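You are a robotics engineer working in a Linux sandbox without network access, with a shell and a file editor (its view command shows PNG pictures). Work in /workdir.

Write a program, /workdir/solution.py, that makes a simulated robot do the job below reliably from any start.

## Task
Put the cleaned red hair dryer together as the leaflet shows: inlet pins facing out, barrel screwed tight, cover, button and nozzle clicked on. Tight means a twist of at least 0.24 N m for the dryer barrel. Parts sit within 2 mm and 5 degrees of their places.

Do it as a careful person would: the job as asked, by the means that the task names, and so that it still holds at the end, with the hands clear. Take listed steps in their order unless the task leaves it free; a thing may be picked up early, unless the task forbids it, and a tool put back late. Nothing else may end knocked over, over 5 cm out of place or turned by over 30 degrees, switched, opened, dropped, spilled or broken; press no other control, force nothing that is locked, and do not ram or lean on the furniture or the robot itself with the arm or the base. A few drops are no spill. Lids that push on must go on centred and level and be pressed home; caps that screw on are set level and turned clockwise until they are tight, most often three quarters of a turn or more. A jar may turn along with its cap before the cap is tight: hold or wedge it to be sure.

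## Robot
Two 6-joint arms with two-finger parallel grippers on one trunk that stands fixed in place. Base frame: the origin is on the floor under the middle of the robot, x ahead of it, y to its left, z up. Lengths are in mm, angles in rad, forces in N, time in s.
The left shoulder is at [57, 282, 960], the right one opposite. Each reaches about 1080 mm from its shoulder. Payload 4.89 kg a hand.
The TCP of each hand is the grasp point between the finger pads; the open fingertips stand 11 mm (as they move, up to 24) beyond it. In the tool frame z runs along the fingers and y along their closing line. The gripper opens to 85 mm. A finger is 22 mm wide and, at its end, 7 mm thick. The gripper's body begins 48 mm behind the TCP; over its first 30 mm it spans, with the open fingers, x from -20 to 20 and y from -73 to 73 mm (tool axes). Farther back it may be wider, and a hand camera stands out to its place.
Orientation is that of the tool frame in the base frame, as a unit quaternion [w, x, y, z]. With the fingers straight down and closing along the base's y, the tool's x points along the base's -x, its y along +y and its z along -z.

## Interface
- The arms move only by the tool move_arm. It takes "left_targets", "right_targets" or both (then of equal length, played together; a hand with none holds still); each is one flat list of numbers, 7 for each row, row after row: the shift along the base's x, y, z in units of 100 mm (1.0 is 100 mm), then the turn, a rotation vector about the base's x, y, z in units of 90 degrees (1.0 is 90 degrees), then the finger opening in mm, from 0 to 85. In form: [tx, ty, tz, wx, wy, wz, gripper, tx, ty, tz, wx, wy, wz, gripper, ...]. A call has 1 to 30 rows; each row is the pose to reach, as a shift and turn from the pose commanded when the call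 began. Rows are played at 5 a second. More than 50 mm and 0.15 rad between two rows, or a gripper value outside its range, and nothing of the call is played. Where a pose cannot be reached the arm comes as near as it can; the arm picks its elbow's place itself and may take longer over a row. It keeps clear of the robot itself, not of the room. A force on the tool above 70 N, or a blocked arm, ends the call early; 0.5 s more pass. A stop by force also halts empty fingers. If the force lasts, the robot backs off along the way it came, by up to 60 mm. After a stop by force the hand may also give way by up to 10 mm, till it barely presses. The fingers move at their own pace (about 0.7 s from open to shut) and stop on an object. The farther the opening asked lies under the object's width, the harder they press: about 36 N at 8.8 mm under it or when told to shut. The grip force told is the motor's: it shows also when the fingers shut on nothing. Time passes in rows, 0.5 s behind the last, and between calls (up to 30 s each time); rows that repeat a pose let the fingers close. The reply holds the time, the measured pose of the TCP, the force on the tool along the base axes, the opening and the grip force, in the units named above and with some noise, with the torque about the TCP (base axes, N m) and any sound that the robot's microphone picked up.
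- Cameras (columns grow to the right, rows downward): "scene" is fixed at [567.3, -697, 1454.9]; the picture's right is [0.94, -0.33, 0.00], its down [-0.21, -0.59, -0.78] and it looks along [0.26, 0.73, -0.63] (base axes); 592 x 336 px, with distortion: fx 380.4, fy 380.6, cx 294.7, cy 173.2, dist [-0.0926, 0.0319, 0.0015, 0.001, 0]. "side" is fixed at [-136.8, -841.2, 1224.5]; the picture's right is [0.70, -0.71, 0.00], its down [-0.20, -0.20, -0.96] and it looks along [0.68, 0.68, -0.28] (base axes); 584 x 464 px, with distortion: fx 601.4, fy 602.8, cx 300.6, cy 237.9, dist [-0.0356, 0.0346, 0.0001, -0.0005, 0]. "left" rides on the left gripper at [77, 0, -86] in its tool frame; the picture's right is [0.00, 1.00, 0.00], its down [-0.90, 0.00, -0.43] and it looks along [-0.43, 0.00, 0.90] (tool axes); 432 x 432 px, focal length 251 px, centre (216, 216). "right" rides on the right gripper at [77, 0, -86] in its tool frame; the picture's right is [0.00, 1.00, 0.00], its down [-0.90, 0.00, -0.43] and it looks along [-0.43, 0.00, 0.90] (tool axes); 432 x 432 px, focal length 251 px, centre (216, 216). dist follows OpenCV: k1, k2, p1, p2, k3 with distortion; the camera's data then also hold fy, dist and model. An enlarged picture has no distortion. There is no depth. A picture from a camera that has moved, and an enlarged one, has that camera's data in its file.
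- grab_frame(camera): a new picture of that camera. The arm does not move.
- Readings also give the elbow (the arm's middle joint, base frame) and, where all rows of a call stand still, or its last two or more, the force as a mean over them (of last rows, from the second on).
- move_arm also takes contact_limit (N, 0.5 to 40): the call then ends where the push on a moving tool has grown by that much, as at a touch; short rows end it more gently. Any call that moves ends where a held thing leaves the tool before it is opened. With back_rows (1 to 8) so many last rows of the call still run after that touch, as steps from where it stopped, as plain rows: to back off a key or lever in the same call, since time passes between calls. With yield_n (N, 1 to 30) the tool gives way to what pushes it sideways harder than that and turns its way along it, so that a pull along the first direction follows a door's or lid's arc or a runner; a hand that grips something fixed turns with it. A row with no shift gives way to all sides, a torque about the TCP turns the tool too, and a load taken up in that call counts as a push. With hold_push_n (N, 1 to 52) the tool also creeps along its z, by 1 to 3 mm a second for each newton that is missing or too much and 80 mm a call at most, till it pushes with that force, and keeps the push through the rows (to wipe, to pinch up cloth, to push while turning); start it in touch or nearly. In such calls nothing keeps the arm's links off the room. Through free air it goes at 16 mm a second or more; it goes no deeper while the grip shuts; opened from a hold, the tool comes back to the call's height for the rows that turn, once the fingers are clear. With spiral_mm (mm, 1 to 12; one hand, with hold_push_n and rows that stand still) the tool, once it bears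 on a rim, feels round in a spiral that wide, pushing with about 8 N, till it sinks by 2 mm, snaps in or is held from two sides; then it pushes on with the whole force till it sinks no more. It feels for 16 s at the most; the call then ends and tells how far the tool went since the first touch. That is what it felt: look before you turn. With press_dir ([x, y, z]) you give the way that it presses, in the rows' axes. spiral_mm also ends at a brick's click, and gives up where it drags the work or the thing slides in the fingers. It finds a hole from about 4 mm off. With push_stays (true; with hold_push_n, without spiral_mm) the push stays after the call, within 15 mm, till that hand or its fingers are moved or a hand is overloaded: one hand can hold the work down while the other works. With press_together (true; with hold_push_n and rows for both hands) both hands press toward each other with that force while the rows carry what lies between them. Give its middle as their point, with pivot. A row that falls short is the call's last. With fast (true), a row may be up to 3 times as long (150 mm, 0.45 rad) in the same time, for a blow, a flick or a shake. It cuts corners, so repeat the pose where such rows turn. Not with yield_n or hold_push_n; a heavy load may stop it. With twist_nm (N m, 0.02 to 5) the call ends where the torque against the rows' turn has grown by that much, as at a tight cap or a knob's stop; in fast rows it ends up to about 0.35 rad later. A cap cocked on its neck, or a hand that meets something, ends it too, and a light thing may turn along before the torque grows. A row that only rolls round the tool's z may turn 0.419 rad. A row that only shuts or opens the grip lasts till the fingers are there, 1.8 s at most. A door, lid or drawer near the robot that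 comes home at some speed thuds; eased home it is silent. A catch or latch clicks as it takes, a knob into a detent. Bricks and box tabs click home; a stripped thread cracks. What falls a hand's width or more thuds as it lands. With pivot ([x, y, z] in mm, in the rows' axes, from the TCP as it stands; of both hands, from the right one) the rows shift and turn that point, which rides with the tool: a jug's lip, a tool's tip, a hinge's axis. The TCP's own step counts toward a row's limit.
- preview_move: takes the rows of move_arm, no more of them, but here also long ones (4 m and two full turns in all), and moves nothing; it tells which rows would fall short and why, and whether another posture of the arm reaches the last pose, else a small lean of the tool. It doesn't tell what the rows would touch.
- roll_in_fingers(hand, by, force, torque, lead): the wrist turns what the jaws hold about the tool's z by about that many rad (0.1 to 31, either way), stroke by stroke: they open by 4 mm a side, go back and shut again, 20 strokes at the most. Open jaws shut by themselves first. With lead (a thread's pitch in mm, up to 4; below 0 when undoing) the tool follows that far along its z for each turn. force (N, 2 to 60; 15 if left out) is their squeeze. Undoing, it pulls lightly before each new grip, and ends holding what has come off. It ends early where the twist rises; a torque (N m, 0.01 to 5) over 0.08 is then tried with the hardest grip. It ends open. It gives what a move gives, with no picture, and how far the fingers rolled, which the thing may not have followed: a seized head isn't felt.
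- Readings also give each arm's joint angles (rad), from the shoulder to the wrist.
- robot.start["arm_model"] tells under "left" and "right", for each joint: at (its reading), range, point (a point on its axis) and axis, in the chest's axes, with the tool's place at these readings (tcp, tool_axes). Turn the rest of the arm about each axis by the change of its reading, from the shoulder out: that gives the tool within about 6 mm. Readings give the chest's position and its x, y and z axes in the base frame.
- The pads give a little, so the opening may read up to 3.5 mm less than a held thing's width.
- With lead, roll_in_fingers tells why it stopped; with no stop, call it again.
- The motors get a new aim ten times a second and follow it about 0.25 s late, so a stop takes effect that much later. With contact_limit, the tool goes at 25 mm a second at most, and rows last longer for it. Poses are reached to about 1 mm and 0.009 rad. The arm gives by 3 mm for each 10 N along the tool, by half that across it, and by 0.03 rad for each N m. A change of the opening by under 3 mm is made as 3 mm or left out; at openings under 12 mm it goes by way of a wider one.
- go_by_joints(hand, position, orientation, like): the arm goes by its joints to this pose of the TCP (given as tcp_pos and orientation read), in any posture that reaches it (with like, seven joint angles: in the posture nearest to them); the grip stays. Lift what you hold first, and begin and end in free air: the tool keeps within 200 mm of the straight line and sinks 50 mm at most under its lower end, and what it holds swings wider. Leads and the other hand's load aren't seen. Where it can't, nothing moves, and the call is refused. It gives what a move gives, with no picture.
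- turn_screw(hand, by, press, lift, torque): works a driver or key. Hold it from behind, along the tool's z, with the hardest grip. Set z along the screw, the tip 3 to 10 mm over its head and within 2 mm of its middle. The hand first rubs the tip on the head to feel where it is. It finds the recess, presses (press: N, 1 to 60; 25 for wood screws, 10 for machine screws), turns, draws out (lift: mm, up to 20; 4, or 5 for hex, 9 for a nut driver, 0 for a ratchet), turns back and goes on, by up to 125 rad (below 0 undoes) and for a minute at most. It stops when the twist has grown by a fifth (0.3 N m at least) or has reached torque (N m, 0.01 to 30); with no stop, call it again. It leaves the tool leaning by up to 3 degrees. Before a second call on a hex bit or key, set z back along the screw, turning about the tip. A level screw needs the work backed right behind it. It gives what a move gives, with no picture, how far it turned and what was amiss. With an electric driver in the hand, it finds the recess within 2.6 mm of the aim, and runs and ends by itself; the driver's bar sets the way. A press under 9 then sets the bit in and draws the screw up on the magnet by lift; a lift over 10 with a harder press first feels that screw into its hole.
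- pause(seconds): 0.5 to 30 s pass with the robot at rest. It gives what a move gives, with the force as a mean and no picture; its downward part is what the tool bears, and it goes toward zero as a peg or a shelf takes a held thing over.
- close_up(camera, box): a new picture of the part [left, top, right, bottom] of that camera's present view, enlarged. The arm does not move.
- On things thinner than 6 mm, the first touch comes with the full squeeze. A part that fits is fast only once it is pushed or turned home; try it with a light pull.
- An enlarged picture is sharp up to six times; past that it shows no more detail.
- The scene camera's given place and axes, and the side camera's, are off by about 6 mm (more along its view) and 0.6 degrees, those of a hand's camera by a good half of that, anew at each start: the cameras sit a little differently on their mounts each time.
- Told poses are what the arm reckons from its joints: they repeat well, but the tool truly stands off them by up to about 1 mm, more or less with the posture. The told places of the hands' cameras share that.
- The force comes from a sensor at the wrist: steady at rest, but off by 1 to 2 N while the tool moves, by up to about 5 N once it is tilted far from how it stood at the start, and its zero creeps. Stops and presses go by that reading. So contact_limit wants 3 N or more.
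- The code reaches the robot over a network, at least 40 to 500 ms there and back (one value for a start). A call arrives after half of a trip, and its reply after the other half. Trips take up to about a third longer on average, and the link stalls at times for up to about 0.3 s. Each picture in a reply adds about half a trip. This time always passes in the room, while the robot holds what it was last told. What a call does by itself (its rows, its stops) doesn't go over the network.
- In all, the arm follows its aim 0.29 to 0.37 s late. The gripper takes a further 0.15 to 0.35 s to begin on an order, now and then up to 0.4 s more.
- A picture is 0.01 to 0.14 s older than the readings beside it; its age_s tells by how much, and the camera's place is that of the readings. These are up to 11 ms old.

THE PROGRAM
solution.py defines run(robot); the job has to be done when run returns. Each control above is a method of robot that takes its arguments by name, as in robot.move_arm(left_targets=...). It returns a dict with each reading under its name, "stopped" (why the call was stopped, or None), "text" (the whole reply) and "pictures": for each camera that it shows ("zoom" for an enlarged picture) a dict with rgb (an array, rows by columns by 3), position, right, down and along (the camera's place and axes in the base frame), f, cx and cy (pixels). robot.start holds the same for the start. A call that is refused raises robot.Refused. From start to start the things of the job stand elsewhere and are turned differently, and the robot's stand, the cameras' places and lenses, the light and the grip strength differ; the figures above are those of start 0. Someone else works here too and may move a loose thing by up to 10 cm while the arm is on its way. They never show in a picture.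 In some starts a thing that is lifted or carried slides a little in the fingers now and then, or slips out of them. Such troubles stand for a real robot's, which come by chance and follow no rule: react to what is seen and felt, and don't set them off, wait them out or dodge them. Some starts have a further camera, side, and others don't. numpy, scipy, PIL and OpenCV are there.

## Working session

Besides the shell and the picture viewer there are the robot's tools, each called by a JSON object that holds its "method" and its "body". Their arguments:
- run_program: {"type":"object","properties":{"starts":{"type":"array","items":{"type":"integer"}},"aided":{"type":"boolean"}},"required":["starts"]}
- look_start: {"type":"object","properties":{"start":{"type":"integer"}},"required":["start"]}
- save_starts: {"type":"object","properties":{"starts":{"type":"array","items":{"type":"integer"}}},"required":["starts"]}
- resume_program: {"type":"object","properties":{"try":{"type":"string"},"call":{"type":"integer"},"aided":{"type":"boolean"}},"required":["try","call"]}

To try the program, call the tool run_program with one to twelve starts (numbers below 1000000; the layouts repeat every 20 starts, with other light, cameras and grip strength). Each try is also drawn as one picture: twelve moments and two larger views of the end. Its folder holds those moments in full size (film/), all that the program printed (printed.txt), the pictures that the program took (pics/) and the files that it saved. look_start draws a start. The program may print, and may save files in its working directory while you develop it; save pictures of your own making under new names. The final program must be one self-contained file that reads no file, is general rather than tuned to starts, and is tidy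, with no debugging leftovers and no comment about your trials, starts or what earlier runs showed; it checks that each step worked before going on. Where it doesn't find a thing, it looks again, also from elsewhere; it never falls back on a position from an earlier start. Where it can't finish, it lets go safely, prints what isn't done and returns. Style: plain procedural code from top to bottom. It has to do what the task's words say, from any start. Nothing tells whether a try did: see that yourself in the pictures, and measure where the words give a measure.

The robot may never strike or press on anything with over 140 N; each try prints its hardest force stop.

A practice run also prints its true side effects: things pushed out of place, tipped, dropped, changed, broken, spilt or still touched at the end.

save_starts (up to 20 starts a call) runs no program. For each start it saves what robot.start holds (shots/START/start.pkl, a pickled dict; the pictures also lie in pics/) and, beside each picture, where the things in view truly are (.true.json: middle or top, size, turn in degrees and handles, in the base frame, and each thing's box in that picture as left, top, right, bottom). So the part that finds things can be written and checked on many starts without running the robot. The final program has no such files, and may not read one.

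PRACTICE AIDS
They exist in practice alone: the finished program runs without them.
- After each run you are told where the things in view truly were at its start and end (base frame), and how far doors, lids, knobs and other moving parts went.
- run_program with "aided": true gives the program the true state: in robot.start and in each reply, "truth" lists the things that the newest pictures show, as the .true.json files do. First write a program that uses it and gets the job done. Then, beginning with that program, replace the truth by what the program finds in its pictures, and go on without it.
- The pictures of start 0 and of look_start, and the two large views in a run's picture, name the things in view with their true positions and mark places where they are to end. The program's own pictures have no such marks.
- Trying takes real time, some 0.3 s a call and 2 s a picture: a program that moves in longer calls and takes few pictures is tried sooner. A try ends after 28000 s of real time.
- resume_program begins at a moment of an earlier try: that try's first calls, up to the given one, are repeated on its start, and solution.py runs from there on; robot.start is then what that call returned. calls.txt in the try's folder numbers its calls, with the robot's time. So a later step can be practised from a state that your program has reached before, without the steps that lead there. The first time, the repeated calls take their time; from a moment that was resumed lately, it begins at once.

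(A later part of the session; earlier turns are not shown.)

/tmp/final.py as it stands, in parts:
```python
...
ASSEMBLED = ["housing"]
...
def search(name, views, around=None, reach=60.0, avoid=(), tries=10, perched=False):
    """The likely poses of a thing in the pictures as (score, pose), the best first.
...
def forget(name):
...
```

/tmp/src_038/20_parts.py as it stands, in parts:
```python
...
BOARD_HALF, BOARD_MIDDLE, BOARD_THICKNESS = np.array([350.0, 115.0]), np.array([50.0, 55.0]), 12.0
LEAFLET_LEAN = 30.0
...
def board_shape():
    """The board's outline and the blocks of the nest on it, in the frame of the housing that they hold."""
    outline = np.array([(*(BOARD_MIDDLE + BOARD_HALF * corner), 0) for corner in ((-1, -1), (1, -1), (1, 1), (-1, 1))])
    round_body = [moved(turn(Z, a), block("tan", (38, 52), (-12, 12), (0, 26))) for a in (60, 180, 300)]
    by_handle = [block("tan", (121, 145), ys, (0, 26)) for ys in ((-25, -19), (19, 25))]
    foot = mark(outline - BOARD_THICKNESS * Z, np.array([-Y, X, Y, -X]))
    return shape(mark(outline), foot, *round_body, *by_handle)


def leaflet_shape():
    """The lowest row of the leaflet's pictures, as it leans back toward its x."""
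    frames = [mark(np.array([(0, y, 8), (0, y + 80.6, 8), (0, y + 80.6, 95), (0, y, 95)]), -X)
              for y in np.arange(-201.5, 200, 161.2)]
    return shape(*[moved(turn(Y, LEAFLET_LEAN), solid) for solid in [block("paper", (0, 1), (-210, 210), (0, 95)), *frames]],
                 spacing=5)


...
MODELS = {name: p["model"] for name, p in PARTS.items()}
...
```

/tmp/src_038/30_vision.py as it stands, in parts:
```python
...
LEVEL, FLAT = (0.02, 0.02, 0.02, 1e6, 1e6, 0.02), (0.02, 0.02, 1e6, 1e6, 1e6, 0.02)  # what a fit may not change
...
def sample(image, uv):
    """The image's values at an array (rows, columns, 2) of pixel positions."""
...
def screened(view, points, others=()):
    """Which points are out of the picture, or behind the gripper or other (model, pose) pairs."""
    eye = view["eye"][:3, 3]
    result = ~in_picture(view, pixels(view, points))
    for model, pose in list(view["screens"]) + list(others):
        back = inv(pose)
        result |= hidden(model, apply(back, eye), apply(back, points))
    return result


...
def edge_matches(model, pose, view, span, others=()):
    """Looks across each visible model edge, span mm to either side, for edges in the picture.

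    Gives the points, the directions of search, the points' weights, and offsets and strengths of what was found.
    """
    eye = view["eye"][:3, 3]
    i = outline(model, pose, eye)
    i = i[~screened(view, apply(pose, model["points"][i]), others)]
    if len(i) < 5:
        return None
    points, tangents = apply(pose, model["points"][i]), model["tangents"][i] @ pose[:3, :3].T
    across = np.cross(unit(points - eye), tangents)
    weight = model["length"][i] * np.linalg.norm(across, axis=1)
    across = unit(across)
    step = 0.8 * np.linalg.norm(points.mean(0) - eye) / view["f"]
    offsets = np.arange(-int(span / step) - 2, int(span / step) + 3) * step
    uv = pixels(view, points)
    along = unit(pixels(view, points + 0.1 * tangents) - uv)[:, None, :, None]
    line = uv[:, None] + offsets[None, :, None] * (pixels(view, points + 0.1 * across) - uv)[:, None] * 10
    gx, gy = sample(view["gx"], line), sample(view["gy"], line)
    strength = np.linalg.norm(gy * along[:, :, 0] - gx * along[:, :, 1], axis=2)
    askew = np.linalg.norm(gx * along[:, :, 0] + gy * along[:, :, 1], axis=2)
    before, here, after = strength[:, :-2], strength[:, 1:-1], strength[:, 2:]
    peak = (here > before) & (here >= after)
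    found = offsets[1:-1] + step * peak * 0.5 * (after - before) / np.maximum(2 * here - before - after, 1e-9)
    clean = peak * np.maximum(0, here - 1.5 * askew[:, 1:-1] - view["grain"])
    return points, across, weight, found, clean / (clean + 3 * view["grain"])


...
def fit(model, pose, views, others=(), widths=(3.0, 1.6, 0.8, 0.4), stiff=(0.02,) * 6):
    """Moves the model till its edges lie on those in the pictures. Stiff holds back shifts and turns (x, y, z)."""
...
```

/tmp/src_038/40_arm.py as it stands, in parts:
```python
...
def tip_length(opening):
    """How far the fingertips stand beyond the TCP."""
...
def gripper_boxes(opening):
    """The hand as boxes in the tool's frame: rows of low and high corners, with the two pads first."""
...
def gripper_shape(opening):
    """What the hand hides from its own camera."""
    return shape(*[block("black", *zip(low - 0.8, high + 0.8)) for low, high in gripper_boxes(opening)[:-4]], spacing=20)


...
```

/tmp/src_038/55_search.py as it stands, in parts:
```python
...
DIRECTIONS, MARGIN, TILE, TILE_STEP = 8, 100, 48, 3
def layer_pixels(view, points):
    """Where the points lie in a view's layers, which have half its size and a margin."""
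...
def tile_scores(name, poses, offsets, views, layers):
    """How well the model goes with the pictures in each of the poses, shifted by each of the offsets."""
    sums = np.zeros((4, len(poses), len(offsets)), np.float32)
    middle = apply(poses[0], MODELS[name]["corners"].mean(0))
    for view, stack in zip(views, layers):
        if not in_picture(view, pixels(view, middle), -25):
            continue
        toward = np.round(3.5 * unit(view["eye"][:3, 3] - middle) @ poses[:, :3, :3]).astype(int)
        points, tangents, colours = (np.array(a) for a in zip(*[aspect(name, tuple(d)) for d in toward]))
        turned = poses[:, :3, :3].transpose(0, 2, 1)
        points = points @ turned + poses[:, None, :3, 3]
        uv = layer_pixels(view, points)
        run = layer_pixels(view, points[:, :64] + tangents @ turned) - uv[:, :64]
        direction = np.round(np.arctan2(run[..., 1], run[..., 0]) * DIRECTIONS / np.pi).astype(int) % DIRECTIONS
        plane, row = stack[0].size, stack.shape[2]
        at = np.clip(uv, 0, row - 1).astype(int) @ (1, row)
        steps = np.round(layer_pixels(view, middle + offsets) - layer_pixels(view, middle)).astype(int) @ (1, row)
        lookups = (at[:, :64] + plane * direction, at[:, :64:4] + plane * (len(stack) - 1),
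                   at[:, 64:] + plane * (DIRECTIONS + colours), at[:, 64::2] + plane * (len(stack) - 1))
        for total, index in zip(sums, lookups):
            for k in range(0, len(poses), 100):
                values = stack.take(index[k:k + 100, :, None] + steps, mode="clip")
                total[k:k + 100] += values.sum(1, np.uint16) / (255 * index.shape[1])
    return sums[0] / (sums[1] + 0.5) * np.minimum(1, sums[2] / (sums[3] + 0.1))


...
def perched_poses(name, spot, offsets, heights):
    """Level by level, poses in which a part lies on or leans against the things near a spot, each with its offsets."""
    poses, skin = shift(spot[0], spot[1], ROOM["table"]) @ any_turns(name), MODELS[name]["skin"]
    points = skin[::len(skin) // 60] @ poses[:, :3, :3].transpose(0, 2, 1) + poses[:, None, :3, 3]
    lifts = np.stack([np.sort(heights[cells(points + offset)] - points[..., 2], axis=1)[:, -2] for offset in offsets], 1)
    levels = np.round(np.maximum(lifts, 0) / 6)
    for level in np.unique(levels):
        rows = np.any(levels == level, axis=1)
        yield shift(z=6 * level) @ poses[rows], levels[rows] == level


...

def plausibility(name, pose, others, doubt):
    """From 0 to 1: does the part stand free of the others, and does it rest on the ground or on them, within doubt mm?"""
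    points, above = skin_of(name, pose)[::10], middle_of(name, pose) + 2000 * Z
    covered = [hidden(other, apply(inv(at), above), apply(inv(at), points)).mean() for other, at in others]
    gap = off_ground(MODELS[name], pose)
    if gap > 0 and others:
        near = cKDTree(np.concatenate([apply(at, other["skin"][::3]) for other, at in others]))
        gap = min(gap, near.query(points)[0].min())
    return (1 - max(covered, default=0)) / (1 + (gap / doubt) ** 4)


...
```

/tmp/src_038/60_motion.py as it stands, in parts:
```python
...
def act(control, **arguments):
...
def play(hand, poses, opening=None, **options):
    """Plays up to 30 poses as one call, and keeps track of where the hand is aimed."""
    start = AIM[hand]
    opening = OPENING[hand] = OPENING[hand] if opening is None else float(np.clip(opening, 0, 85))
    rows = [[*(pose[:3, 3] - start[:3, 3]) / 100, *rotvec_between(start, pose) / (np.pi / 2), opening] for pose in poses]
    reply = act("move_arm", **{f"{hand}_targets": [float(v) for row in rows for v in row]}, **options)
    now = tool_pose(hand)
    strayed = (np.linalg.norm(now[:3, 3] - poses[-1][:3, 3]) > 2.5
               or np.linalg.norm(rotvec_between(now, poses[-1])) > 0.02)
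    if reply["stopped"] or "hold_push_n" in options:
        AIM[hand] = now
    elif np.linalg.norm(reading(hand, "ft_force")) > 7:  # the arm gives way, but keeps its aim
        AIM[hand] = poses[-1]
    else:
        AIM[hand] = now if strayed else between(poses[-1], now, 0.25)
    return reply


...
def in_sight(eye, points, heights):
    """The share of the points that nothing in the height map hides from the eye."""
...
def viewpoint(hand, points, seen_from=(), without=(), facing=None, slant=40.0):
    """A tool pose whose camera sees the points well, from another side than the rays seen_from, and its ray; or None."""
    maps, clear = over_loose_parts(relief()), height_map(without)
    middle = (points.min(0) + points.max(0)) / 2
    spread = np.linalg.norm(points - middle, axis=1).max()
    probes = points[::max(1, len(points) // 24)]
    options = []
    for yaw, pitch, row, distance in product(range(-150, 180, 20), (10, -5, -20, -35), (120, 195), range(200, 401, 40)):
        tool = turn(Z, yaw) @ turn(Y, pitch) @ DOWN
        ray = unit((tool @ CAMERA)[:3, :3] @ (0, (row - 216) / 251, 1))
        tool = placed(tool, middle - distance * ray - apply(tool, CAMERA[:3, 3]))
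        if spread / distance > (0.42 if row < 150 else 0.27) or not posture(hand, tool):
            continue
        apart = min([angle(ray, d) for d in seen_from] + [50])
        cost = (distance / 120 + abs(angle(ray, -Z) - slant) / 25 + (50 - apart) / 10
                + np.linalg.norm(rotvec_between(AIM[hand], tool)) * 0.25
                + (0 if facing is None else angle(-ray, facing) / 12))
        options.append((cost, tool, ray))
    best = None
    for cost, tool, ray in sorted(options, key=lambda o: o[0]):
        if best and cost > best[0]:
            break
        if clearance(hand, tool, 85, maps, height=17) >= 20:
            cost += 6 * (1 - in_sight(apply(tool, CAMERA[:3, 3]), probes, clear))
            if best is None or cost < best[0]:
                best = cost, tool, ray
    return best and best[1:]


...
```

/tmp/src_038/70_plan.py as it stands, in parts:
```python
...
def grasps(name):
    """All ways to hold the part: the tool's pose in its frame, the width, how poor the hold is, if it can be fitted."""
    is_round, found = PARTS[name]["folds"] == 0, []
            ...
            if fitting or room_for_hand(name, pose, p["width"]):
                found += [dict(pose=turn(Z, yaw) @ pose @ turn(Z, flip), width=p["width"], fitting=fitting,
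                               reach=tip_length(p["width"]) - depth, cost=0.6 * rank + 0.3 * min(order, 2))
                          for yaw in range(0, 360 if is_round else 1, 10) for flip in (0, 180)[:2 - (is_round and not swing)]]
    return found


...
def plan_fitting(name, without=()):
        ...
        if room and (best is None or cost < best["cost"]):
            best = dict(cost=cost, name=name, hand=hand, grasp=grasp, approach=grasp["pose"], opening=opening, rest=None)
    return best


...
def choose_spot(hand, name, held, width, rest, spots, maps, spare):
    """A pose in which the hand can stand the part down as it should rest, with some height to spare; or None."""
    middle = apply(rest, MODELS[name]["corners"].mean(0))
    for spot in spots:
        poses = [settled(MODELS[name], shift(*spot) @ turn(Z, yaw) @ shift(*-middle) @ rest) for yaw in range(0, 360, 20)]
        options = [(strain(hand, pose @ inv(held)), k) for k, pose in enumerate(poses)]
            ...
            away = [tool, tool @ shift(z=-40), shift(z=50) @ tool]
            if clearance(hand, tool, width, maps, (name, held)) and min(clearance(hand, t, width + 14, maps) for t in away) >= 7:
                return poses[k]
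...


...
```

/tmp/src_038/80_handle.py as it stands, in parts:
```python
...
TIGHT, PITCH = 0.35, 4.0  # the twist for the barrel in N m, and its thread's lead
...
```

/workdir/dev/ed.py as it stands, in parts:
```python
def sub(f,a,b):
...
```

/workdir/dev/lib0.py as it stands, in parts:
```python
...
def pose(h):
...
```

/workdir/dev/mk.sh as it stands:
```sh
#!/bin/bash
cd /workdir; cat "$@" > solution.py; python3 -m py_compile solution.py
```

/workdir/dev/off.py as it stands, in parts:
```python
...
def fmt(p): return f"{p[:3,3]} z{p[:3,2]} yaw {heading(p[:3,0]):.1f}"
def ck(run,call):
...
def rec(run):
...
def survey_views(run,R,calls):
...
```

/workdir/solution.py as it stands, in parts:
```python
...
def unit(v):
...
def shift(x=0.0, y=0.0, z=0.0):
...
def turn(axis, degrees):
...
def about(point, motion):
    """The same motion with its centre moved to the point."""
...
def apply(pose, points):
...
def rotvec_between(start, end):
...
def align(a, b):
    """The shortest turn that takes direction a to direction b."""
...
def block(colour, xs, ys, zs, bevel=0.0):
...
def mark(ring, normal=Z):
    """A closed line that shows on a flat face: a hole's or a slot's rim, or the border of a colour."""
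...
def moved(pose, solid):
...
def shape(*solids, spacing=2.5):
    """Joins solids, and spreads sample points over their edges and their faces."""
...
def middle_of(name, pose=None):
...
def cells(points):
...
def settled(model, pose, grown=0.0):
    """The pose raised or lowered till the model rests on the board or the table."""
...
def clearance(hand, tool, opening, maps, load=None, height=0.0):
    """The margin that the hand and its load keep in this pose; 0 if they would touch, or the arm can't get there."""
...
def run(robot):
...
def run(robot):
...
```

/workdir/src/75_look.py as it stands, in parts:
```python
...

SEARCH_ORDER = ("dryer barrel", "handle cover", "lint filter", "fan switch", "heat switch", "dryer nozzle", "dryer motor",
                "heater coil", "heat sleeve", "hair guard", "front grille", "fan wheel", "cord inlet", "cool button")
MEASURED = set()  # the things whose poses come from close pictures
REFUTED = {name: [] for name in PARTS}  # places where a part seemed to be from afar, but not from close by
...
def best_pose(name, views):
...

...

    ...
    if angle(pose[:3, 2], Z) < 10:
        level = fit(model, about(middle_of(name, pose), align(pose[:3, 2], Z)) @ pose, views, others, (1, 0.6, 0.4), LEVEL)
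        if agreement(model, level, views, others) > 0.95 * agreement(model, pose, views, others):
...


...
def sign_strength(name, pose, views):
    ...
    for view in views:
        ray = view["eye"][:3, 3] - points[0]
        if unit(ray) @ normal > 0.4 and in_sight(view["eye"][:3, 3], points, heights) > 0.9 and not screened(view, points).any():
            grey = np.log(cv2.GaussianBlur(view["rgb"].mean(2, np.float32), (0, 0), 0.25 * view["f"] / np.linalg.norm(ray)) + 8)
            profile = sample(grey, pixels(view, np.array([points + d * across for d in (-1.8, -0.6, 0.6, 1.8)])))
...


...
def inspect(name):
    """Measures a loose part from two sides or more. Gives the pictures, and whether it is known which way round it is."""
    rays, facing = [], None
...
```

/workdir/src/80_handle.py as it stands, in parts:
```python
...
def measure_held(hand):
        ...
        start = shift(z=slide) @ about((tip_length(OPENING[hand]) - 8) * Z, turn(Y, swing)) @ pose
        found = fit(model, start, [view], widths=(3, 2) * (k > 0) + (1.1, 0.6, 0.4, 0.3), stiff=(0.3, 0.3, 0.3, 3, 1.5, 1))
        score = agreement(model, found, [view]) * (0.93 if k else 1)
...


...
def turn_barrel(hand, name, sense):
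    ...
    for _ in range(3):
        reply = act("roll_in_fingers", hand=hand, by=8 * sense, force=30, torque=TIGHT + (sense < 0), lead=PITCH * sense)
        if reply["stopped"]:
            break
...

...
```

```bash
cd /workdir && python3 - <<'E'
exec(open('dev/ed.py').read())
sub('src/20_parts.py','''    return shape(*[moved(turn(Y, LEAFLET_LEAN), solid) for solid in [block("paper", (0, 1), (-210, 210), (0, 95)), *frames]],
                 spacing=5)''','''    paper = block("paper", (0, 1), (-210, 210), (0, 95))
    return shape(*[moved(turn(Y, LEAFLET_LEAN), solid) for solid in [paper, *frames]], spacing=5)''')
sub('src/20_parts.py','''    outline = np.array([(*(BOARD_MIDDLE + BOARD_HALF * corner), 0) for corner in ((-1, -1), (1, -1), (1, 1), (-1, 1))])''',
'''    rim = np.array([(*(BOARD_MIDDLE + BOARD_HALF * corner), 0) for corner in ((-1, -1), (1, -1), (1, 1), (-1, 1))])''')
sub('src/20_parts.py','''    foot = mark(outline - BOARD_THICKNESS * Z, np.array([-Y, X, Y, -X]))
    return shape(mark(outline), foot, *round_body, *by_handle)''','''    foot = mark(rim - BOARD_THICKNESS * Z, np.array([-Y, X, Y, -X]))
    return shape(mark(rim), foot, *round_body, *by_handle)''')
sub('src/30_vision.py','''    line = uv[:, None] + offsets''','''    scan = uv[:, None] + offsets''')
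sub('src/30_vision.py','''sample(view["gx"], line), sample(view["gy"], line)''','''sample(view["gx"], scan), sample(view["gy"], scan)''')
sub('src/40_arm.py','''    return shape(*[block("black", *zip(low - 0.8, high + 0.8)) for low, high in gripper_boxes(opening)[:-4]], spacing=20)''',
'''    solids = [block("black", *zip(low - 0.8, high + 0.8)) for low, high in gripper_boxes(opening)[:-4]]
    return shape(*solids, spacing=20)''')
sub('src/55_search.py','''        run = layer_pixels(view, points[:, :64] + tangents @ turned) - uv[:, :64]
        direction = np.round(np.arctan2(run[..., 1], run[..., 0]) * DIRECTIONS''','''        along = layer_pixels(view, points[:, :64] + tangents @ turned) - uv[:, :64]
        direction = np.round(np.arctan2(along[..., 1], along[..., 0]) * DIRECTIONS''')
sub('src/55_search.py','''    lifts = np.stack([np.sort(heights[cells(points + offset)] - points[..., 2], axis=1)[:, -2] for offset in offsets], 1)''',
'''    lifts = np.stack([np.sort(heights[cells(points + step)] - points[..., 2], axis=1)[:, -2] for step in offsets], 1)''')
sub('src/55_search.py','''def plausibility(name, pose, others, doubt):
    """From 0 to 1: does the part stand free of the others, and does it rest on the ground or on them, within doubt mm?"""''',
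'''def plausibility(name, pose, others, slack):
    """From 0 to 1: does the part stand free of the others, and rest on the ground or on them within slack mm?"""''')
sub('src/55_search.py','''(1 + (gap / doubt) ** 4)''','''(1 + (gap / slack) ** 4)''')
sub('src/60_motion.py','''    rows = [[*(pose[:3, 3] - start[:3, 3]) / 100, *rotvec_between(start, pose) / (np.pi / 2), opening] for pose in poses]''',
'''    rows = [[*(pose - start)[:3, 3] / 100, *rotvec_between(start, pose) / (np.pi / 2), opening] for pose in poses]''')
sub('src/60_motion.py','''    """A tool pose whose camera sees the points well, from another side than the rays seen_from, and its ray; or None."""''',
'''    """A tool pose that sees the points well, from another side than the rays seen_from, and its ray; or None."""''')
sub('src/70_plan.py','''                found += [dict(pose=turn(Z, yaw) @ pose @ turn(Z, flip), width=p["width"], fitting=fitting,
                               reach=tip_length(p["width"]) - depth, cost=0.6 * rank + 0.3 * min(order, 2))
                          for yaw in range(0, 360 if is_round else 1, 10) for flip in (0, 180)[:2 - (is_round and not swing)]]''',
'''                flips = (0,) if is_round and not swing else (0, 180)
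                found += [dict(pose=turn(Z, yaw) @ pose @ turn(Z, flip), width=p["width"], fitting=fitting,
                               reach=tip_length(p["width"]) - depth, cost=0.6 * rank + 0.3 * min(order, 2))
                          for yaw in range(0, 360 if is_round else 1, 10) for flip in flips]''')
sub('src/70_plan.py','''            best = dict(cost=cost, name=name, hand=hand, grasp=grasp, approach=grasp["pose"], opening=opening, rest=None)''',
'''            best = dict(cost=cost, name=name, hand=hand, grasp=grasp, approach=grasp["pose"], opening=opening,
                        rest=None)''')
sub('src/70_plan.py','''    middle = apply(rest, MODELS[name]["corners"].mean(0))
    for spot in spots:
        poses = [settled(MODELS[name], shift(*spot) @ turn(Z, yaw) @ shift(*-middle) @ rest) for yaw in range(0, 360, 20)]''',
'''    resting = shift(*-apply(rest, MODELS[name]["corners"].mean(0))) @ rest
    for spot in spots:
        poses = [settled(MODELS[name], shift(*spot) @ turn(Z, yaw) @ resting) for yaw in range(0, 360, 20)]''')
sub('src/70_plan.py','''            if clearance(hand, tool, width, maps, (name, held)) and min(clearance(hand, t, width + 14, maps) for t in away) >= 7:''',
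'''            if (clearance(hand, tool, width, maps, (name, held))
                    and all(clearance(hand, pose, width + 14, maps) >= 7 for pose in away)):''')
sub('src/75_look.py','''SEARCH_ORDER = ("dryer barrel", "handle cover", "lint filter", "fan switch", "heat switch", "dryer nozzle", "dryer motor",
                "heater coil", "heat sleeve", "hair guard", "front grille", "fan wheel", "cord inlet", "cool button")''',
'''SEARCH_ORDER = ("dryer barrel", "handle cover", "lint filter", "fan switch", "heat switch", "dryer nozzle",
                "dryer motor", "heater coil", "heat sleeve", "hair guard", "front grille", "fan wheel", "cord inlet",
                "cool button")''')
sub('src/75_look.py','''        level = fit(model, about(middle_of(name, pose), align(pose[:3, 2], Z)) @ pose, views, others, (1, 0.6, 0.4), LEVEL)''',
'''        level = about(middle_of(name, pose), align(pose[:3, 2], Z)) @ pose
        level = fit(model, level, views, others, (1, 0.6, 0.4), LEVEL)''')
sub('src/75_look.py','''        ray = view["eye"][:3, 3] - points[0]
        if unit(ray) @ normal > 0.4 and in_sight(view["eye"][:3, 3], points, heights) > 0.9 and not screened(view, points).any():
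            grey = np.log(cv2.GaussianBlur(view["rgb"].mean(2, np.float32), (0, 0), 0.25 * view["f"] / np.linalg.norm(ray)) + 8)''',
'''        eye = view["eye"][:3, 3]
        ray = eye - points[0]
        if unit(ray) @ normal > 0.4 and in_sight(eye, points, heights) > 0.9 and not screened(view, points).any():
            blur = 0.25 * view["f"] / np.linalg.norm(ray)
            grey = np.log(cv2.GaussianBlur(view["rgb"].mean(2, np.float32), (0, 0), blur) + 8)''')
sub('src/75_look.py','''    """Measures a loose part from two sides or more. Gives the pictures, and whether it is known which way round it is."""''',
'''    """Measures a loose part from two sides or more; gives the pictures, and whether its way round is known."""''')
sub('src/80_handle.py','''        found = fit(model, start, [view], widths=(3, 2) * (k > 0) + (1.1, 0.6, 0.4, 0.3), stiff=(0.3, 0.3, 0.3, 3, 1.5, 1))''',
'''        found = fit(model, start, [view], (), (3, 2) * (k > 0) + (1.1, 0.6, 0.4, 0.3), (0.3, 0.3, 0.3, 3, 1.5, 1))''')
sub('src/80_handle.py','''        reply = act("roll_in_fingers", hand=hand, by=8 * sense, force=30, torque=TIGHT + (sense < 0), lead=PITCH * sense)''',
'''        reply = act("roll_in_fingers", hand=hand, by=8 * sense, force=30, torque=TIGHT + (sense < 0),
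                    lead=PITCH * sense)''')
E
awk 'length>120{print FILENAME": "FNR": "length": "$0}' src/*.py
cat > dev/final.sh <<'E'
#!/bin/bash
# the final build: no dev files, two blank lines between sections
cd /workdir
python3 - <<'P'
import glob
open('solution.py','w').write('\n\n\n'.join(open(f).read().strip('\n') for f in sorted(glob.glob('src/*.py')))+'\n')
P
python3 -m py_compile solution.py
E
chmod +x dev/final.sh; dev/final.sh; wc solution.py; cat dev/off.py; cat dev/stats.py | head -40
```

```text
  2137  13738 105321 solution.py
# offline helpers
import pickle,glob,time,sys
import os
for f in sorted(glob.glob(os.environ.get('SRC','/workdir/src')+'/*.py')): exec(open(f).read())
np.set_printoptions(precision=2,suppress=True,linewidth=170)
EYES=pickle.load(open('/workdir/dev/eyes.pkl','rb'))
def cook(r,n=None):
    if 'eye' in r:
        v=make_view(dict(rgb=r['rgb'],f=r['f'],cx=r['centre'][0],cy=r['centre'][1]),r['eye']); v['screens']=[(gripper_shape(round(r['width'])),r['tool'])]
    else:
        v=make_view(dict(rgb=r['rgb'],f=r['f'],cx=r['centre'][0],cy=r['centre'][1]),r['tool']@EYES[n,r['hand']][0]); v['screens']=[(gripper_shape(round(r['width'])),r['tool'])]
    v['tool'],v['width']=r['tool'],r['width']; v['tint']=r.get('tint',TINT[r['hand']] if 'TINT' in globals() else 0)
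    return v
def load(n): return pickle.load(open(f'/workdir/runs/008_start{n}/data.pkl','rb'))
STARTS=[3,5,6,7,11,12,14,15,18,19]
def draw(items,view,gamma=.75,occl=False):
    im=np.clip(255*(view['rgb']/255)**gamma,0,255).astype(np.uint8).copy()
    for model,pose in items:
        i=outline(model,pose,view['eye'][:3,3]); P=apply(pose,model['points'][i])
        if occl: P=P[~screened(view,P,[it for it in items if it[0] is not model])]
        for u,v in pixels(view,P): cv2.circle(im,(int(u*4-2),int(v*4-2)),4,(0,255,255),-1,cv2.LINE_AA,2)
    return im
def show(rows,scale=.7,name='m'):
    h=max(i.shape[0] for r in rows for i in r); w=max(i.shape[1] for r in rows for i in r); n=max(len(r) for r in rows)
    pad=lambda i: np.pad(i,((0,h-i.shape[0]),(0,w-i.shape[1]),(0,0)))
    im=np.vstack([np.hstack([pad(i) for i in r]+[np.zeros((h,w,3),np.uint8)]*(n-len(r))) for r in rows]); cv2.imwrite(f'/workdir/pics/{name}.png',cv2.resize(im[...,::-1],None,fx=scale,fy=scale,interpolation=cv2.INTER_AREA))
def fmt(p): return f"{p[:3,3]} z{p[:3,2]} yaw {heading(p[:3,0]):.1f}"
def ck(run,call):
    import gzip
    for k,v in pickle.load(gzip.open(f'/workdir/runs/{run}/ck{call}.pkl.gz','rb')).items():
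        globals()[k].clear(); (globals()[k].extend if isinstance(v,list) else globals()[k].update)(v)
def why(hand,start,goal,opening,maps,load=None):
    high=over_loose_parts(maps); lowest=min(start[2,3],goal[2,3])
    for height in [lowest] + [h for h in ROOM["table"] + np.arange(90, 400, 20) if h > lowest]:
        up, over = raised(hand, start, height), raised(hand, goal, height)
        def code(p,m,h):
            a=posture(hand,p)
            if a is None: return 'X'
            if np.any(a["joints"][:, 2] - 62 < m["arm"][cells(a["joints"])]): return 'A'
            return str(min(9,clearance(hand,p,opening,m,load,h)))
        print(round(height),''.join(code(p,maps,0) for p in sweep(hand,start,up,12)),'|',''.join(code(p,high,16) for p in [up]+sweep(hand,up,over)),'|',''.join(code(p,maps,0) for p in sweep(hand,over,goal,12)))
def rec(run):
    files=sorted(glob.glob(f'/workdir/runs/{run}/pics/*_zoom.png'),key=lambda f:int(f.split('/')[-1].split('_')[0]))
    R=pickle.load(open(f'/workdir/runs/{run}/record.pkl','rb'))
    return {r['call']:dict(r,file=f) for r,f in zip(R[::-1],files[::-1])}
def view_of(run,r): return cook(dict(r,rgb=cv2.imread(r['file'])[...,::-1].copy()))
def state(r):
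    WHERE.clear(); WHERE.update(r['WHERE']); HELD.clear(); HELD.update(r['HELD']); ASSEMBLED[:]=r['ASSEMBLED']; ROOM['table']=r['table']
def survey_views(run,R,calls):
    out=[]
    for k in range(0,24,4):
        q=[view_of(run,R[c]) for c in calls[k:k+4]]; first=q[0]
        rgb=np.vstack([np.hstack([v['rgb'] for v in row]) for row in (q[:2],q[2:])])
        view=make_view(dict(rgb=rgb,f=first['f'],cx=first['centre'][0],cy=first['centre'][1]),first['eye'])
        seam=slice(len(rgb)//2-3,len(rgb)//2+3); view['gx'][:,seam]=view['gy'][seam]=0
        if 'TINT' in globals(): view['tint']=TINT[R[calls[k]]['hand']]=np.median(hues_and_lightness(rgb)[0],(0,1))
        out.append(dict(view,screens=first['screens']))
    return out
def first_survey(run):
    R=rec(run); c0=min(int(f.split('ck')[-1].split('.')[0]) for f in glob.glob(f'/workdir/runs/{run}/ck*'))
    ck(run,c0); views=survey_views(run,R,[c for c in sorted(R) if c<=c0][-24:])
    housing=in_place(['board','sheet',*PARTS])
    for view in views: view["eye"] = WHERE["board"] @ inv(fit(MODELS['board'], WHERE["board"], [view], housing, (3, 2, 1), FLAT)) @ view["eye"]
    return views
import re,sys,collections,glob
ex=collections.defaultdict(list); fe=collections.defaultdict(list); he=collections.defaultdict(list); mb=collections.defaultdict(list)
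for f in sys.argv[1:]:
    name=None; fit=False
    for l in open(f):
        m=re.search(r'== (.*)',l)
        if m: name=m[1]; fit=False
        m=re.search(r'measure_base sees .* ([\d.]+)$',l)
        if m: fit=True; mb[name].append(m[1])
        m=re.search(r'touch (\d+)\S* excess (\S+)',l)
        if m: ex[name].append((f'{m[1]}:' if m[1]!='0' else '')+m[2])
        m=re.search(r'feel 4.0 short \S+ \[\s*(\S+)\s+(\S+)\s+(\S+)\s*\]',l)
        if m and fit: fe[name].append(m[3])
        m=re.search(r'sure (\S+) w',l)
        if m and fit is False: he[name].append(m[1])
for n in ex: print(n,'| excess',*ex[n],'| touch',*fe[n],'| held min',min(he[n]),'base min',min(mb[n]))
```

```bash
cd /workdir && awk '/== dryer barrel/{p=1} /== front grille/{p=0} p' runs/035_start317/log.txt | cut -c1-150 | sed -n 1,90p; ls runs/035_start317/ck*
```

```text
490  1130 == dryer barrel
495  1140  pose dryer barrel [912.8  29.4 751.9] z[-0.  0.  1.] y0.3 0.59
495  1140  take dryer barrel left w 54 open 68 tool [908.8  30.8 835.6] z[ 0.32 -0.12 -0.94] y160.3 rest 0 cost 1.1
497  1148   take sees [912.7  29.5 751.9] z[ 0. -0.  1.] y0.1 0.66
499  1153   feel 4.0 short 0.4  F [0.1 0.3 0.9]
501  1157  stand down
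502  1157   held [24.7 -0.2 80.6] z[-0.35  0.   -0.94] y159.3 moved [ 0.2 -0.2 -0.1] 0.3 sure 0.6 w 54.3
505  1165   held [24.7 -0.  80.5] z[-0.35  0.   -0.94] y159.1 moved [ 0.   0.2 -0.1] 0.1 sure 0.61 w 54.3
506  1170   feel 4.0 short 3.7 [-104.23   97.23   -0.02] F [1.2 0.2 2.1]
508  1174 == dryer barrel
513  1184  pose dryer barrel [887.6 228.9 751.6] z[-0.  0.  1.] y2.1 0.56
513  1184  take dryer barrel left w 54 open 68 tool [887.6 228.9 836.1] z[ 0. -0. -1.] y172.1 rest None cost 0.1
515  1190   take sees [886.9 228.9 751.5] z[ 0. -0.  1.] y2.3 0.66
517  1194   feel 4.0 short 0.4  F [ 0.5 -0.1  1.6]
521  1203  held [ 0.6  0.  83.5] z[ 0. -0. -1.] y170.4 moved [ 0.4  0.  -1.5] 0.4 sure 0.53 w 54.3
522  1203  measure_base sees [788.9 124.8 751.8] z[ 0. -0.  1.] y-89.7 0.59
524  1212  feel 4.0 short 39.8 [-0.33  0.49 91.17] F [1.6 0.  0.4]
525  1212  held [ 1.6  0.  83.5] z[-0.01 -0.   -1.  ] y170.6 moved [0.9 0.  0. ] 0.8 sure 0.54 w 54.3
526  1217  feel 12 short 17.8 [-0.04 -0.22 69.16] F [0.7 0.2 1.3]
527  1235    spiral 
530  1240  held [-4.9  0.7 82.8] z[ 0.09 -0.01 -1.  ] y173.7 moved [-6.5  0.7 -0.7] 5.7 sure 0.52 w 54.1
531  1240  measure_base sees [789.4 124.7 751.9] z[ 0. -0.  1.] y-90.1 0.47
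533  1246  feel 4.0 short 81.8 [  0.3    0.08 133.25] F [ 1.1 -0.3  0.6]
534  1246  held [-4.9  0.8 82.7] z[ 0.09 -0.01 -1.  ] y174.8 moved [ 0.   0.1 -0.1] 0.0 sure 0.54 w 54.1
535  1250  feel 12 short 80.3 [  0.44   1.32 131.7 ] F [ 0.7  0.1 -0.1]
536  1257    ! move_arm stopped in row 3 (left hand): it sank and bears again, or is held from two sides; the commanded pose is now th heard None
536  1257    spiral stopped in row 3 (left hand): it sank and bears again, or is held from two sides; the commanded pose is now the measured one
539  1262  held [-2.2  0.6 82.8] z[ 0.05 -0.01 -1.  ] y175.1 moved [ 2.7 -0.2  0. ] 2.3 sure 0.52 w 54.1
540  1262  measure_base sees [789.3 124.7 752.1] z[-0.  0.  1.] y-90.1 0.53
542  1271  feel 4.0 short 30.3 [-0.16  0.26 81.66] F [0.5 0.  0. ]
543  1271  held [-3.5  0.6 82.6] z[ 0.07 -0.01 -1.  ] y174.7 moved [-1.3  0.  -0.1] 1.2 sure 0.53 w 54.1
544  1275  feel 12 short 27.6 [ 0.38  2.95 79.02] F [ 0.5 -0.4  1.2]
545  1288    ! move_arm stopped in row 3 (left hand): it sank and bears again, or is held from two sides; the commanded pose is now th heard None
545  1288    spiral stopped in row 3 (left hand): it sank and bears again, or is held from two sides; the commanded pose is now the measured one
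the dryer barrel does not go into its seat
546  1291 empty left True 54.1
547  1293  stand down
548  1293   held [-7.5  0.6 81.8] z[ 0.13 -0.01 -0.99] y174.1 moved [-3.9  0.1 -0.8] 3.3 sure 0.5 w 54.1
551  1303   held [-7.6  0.5 81.8] z[ 0.13 -0.01 -0.99] y173.8 moved [-0.2 -0.2 -0. ] 0.1 sure 0.54 w 54.1
552  1308   feel 4.0 short 8.1 [-103.61   97.28    3.96] F [ 0.7 -1.   0.9]
554  1312 survey 2
586  1342 == dryer barrel
591  1360  pose dryer barrel [887.9 229.9 751.7] z[-0.  0.  1.] y45.3 0.59
591  1360  take dryer barrel left w 54 open 68 tool [887.9 229.9 836.2] z[ 0. -0. -1.] y175.3 rest None cost 0.1
593  1368   take sees [887.3 229.8 751.5] z[ 0. -0.  1.] y45.6 0.65
595  1372   feel 4.0 short 0.5  F [1.8 0.5 0.8]
599  1380  held [ 0.4 -0.3 83.5] z[ 0.    0.01 -1.  ] y129.9 moved [ 0.3 -0.3 -1.5] 0.2 sure 0.54 w 54.3
600  1380  measure_base sees [788.9 124.8 752.1] z[0. 0. 1.] y-90.1 0.58
602  1391  feel 4.0 short 27.0 [-0.05  0.37 78.36] F [ 2.2 -0.4  0.9]
603  1391  held [ 2.1 -0.4 83.5] z[-0.02  0.01 -1.  ] y130.0 moved [ 1.7 -0.1  0. ] 1.5 sure 0.53 w 54.3
604  1395  feel 12 short 25.0 [ 1.01 -0.13 76.35] F [1.8 0.3 0.8]
605  1399    ! move_arm stopped in row 3 (left hand): it sank and bears again, or is held from two sides; the commanded pose is now th heard None
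605  1399    spiral stopped in row 3 (left hand): it sank and bears again, or is held from two sides; the commanded pose is now the measured one
608  1404  held [-4.8 -0.2 82.9] z[ 0.08  0.   -1.  ] y130.5 moved [-6.9  0.2 -0.6] 5.9 sure 0.52 w 54.3
609  1404  measure_base sees [790.4 124.6 752.1] z[0. 0. 1.] y-90.1 0.58
611  1410  feel 4.0 short 86.4 [  0.08  -0.41 137.84] F [ 0.8 -0.3  1. ]
612  1410  held [-5.9 -0.2 82.7] z[ 0.1   0.   -0.99] y130.0 moved [-1.2  0.1 -0.2] 1.1 sure 0.54 w 54.3
613  1413  feel 12 short 86.0 [  0.6    1.52 137.37] F [ 1.7 -0.4 -1. ]
614  1420    ! move_arm stopped in row 3 (left hand): it sank and bears again, or is held from two sides; the commanded pose is now th heard None
614  1420    spiral stopped in row 3 (left hand): it sank and bears again, or is held from two sides; the commanded pose is now the measured one
617  1425  held [ 0.9 -0.1 82.9] z[-0.  0. -1.] y133.0 moved [6.8 0.1 0.2] 5.9 sure 0.54 w 54.3
618  1425  measure_base sees [789.4 124.9 752.1] z[-0. -0.  1.] y-90.3 0.54
620  1431  feel 4.0 short 81.2 [ -0.13   0.59 132.57] F [1.  0.2 0.1]
621  1431  held [ 3.8 -0.1 82.9] z[-0.05  0.   -1.  ] y135.2 moved [ 2.9 -0.   0. ] 2.5 sure 0.56 w 54.3
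622  1439  feel 12 short 14.3 [ 0.3  -1.19 65.65] F [1.2 0.1 0.9]
623  1457    spiral 
the dryer barrel does not go into its seat
624  1460 empty left True 54.3
625  1462  stand down
626  1462   held [ 6.6 -0.2 82.6] z[-0.09  0.   -1.  ] y134.9 moved [ 2.8 -0.  -0.3] 2.5 sure 0.54 w 54.3
629  1472   held [ 6.6 -0.1 82.6] z[-0.09  0.   -1.  ] y134.6 moved [0.  0.1 0. ] 0.0 sure 0.56 w 54.3
630  1476   feel 4.0 short 10.5 [-104.43   97.54    6.28] F [1.  0.3 2.1]
something is in the way of the dryer barrel
630  1476  stand down
631  1476   held [ 6.7 -0.2 82.6] z[-0.09  0.   -1.  ] y134.1 moved [ 0.  -0.1 -0. ] 0.0 sure 0.54 w 54.3
633  1480   held [ 6.7 -0.1 82.6] z[-0.09  0.   -1.  ] y134.0 moved [0. 0. 0.] 0.0 sure 0.55 w 54.3
634  1484   feel 4.0 short 7.9 [-104.59   95.43    5.42] F [2.  0.6 0.6]
636  1488 survey 3
668  1518 == dryer barrel
673  1536  pose dryer barrel [887.6 228.9 751.8] z[-0.  0.  1.] y37.6 0.58
673  1536  take dryer barrel left w 54 open 68 tool [887.6 228.9 836.3] z[ 0. -0. -1.] y177.6 rest None cost 0.1
675  1543   take sees [887.  228.9 751.8] z[ 0.01 -0.    1.  ] y38.0 0.65
677  1548   feel 4.0 short 0.6  F [0.4 0.  0.3]
681  1556  held [-0.2  0.2 84. ] z[ 0.01 -0.   -1.  ] y139.8 moved [-0.2  0.2 -1.2] 0.4 sure 0.54 w 54.3
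682  1556  measure_base sees [789.4 124.8 752.2] z[ 0. -0.  1.] y-90.2 0.6
684  1568  feel 4.0 short 1.8 [ 0.16  0.03 53.2 ] F [ 2.1 -0.5  1.7]
689  1606    roll 7.994 4
690  1632    ! roll_in_fingers the twist at the wrist rose to the torque asked for heard None
690  1632    roll 1.065 3
695  1641   feel 4.0 short 4.6  F [ 2.1 -0.7  1.5]
runs/035_start317/ck101.pkl.gz
runs/035_start317/ck130.pkl.gz
runs/035_start317/ck156.pkl.gz
runs/035_start317/ck175.pkl.gz
runs/035_start317/ck199.pkl.gz
runs/035_start317/ck227.pkl.gz
runs/035_start317/ck273.pkl.gz
runs/035_start317/ck353.pkl.gz
runs/035_start317/ck377.pkl.gz
runs/035_start317/ck396.pkl.gz
runs/035_start317/ck420.pkl.gz
runs/035_start317/ck444.pkl.gz
runs/035_start317/ck467.pkl.gz
runs/035_start317/ck490.pkl.gz
runs/035_start317/ck508.pkl.gz
runs/035_start317/ck52.pkl.gz
runs/035_start317/ck586.pkl.gz
runs/035_start317/ck668.pkl.gz
runs/035_start317/ck696.pkl.gz
runs/035_start317/ck714.pkl.gz
runs/035_start317/ck737.pkl.gz
runs/035_start317/ck756.pkl.gz
runs/035_start317/ck78.pkl.gz
```

```bash
cd /workdir && cat > /tmp/t40.py <<'E'
exec(open('/workdir/dev/off.py').read())
run='035_start317'
R=rec(run)
for c in (586,668):
    ck(run,c); views=survey_views(run,R,[k for k in sorted(R) if k<=c][-24:])
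    ASSEMBLED.remove('heat sleeve'); forget('heat sleeve')
    for s,p in search('heat sleeve',views)[:3]: print('flat',round(s,2),p is not None and fmt(p))
    for s,p in search('heat sleeve',views,None,150,[],20,perched=True)[:4]: print('perched',round(s,2),p is not None and fmt(p))
E
time python3 /tmp/t40.py
```

```text
flat 0.32 [727.36 184.58 769.68] z[ 0.99 -0.    0.13] yaw -1.8
flat 0.25 [727.62 159.88 767.69] z[0.99 0.   0.12] yaw -0.5
flat 0.25 [727.62 159.88 767.69] z[0.99 0.   0.12] yaw -0.5
perched 0.33 [713.29 129.21 879.44] z[0.99 0.   0.13] yaw 62.0
perched 0.25 [781.59 139.65 897.37] z[-0.99 -0.   -0.13] yaw -59.5
perched 0.24 [825.55 270.48 832.01] z[ 0.85 -0.    0.53] yaw -133.5
perched 0.23 [830.47 274.29 824.04] z[0.85 0.   0.53] yaw 37.4
flat 0.25 [725.55 163.06 766.2 ] z[ 0.98 -0.02  0.19] yaw -3.5
flat 0.24 [794.02 101.64 781.21] z[-0.98  0.01 -0.2 ] yaw -2.9
flat 0.19 [793.39 -20.52 778.76] z[-0.98 -0.05 -0.18] yaw 3.5
perched 0.22 [861.63 -50.14 767.08] z[ 0.81 -0.    0.58] yaw 26.4
perched 0.21 [744.28 -28.83 772.88] z[-0.14  0.54  0.83] yaw 177.5
perched 0.19 [744.96 -29.21 769.7 ] z[-0.14  0.55  0.83] yaw -11.0
perched 0.15 [792.56 128.23 857.45] z[ 0.42  0.62 -0.66] yaw 136.9
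real	3m20.287s
user	3m25.593s
sys	0m1.679s
```

```bash
cd /workdir && dev/mk.sh src/*.py dev/log.py && rm -rf /tmp/src_039 && cp -r src /tmp/src_039
```

```text
(no output)
```

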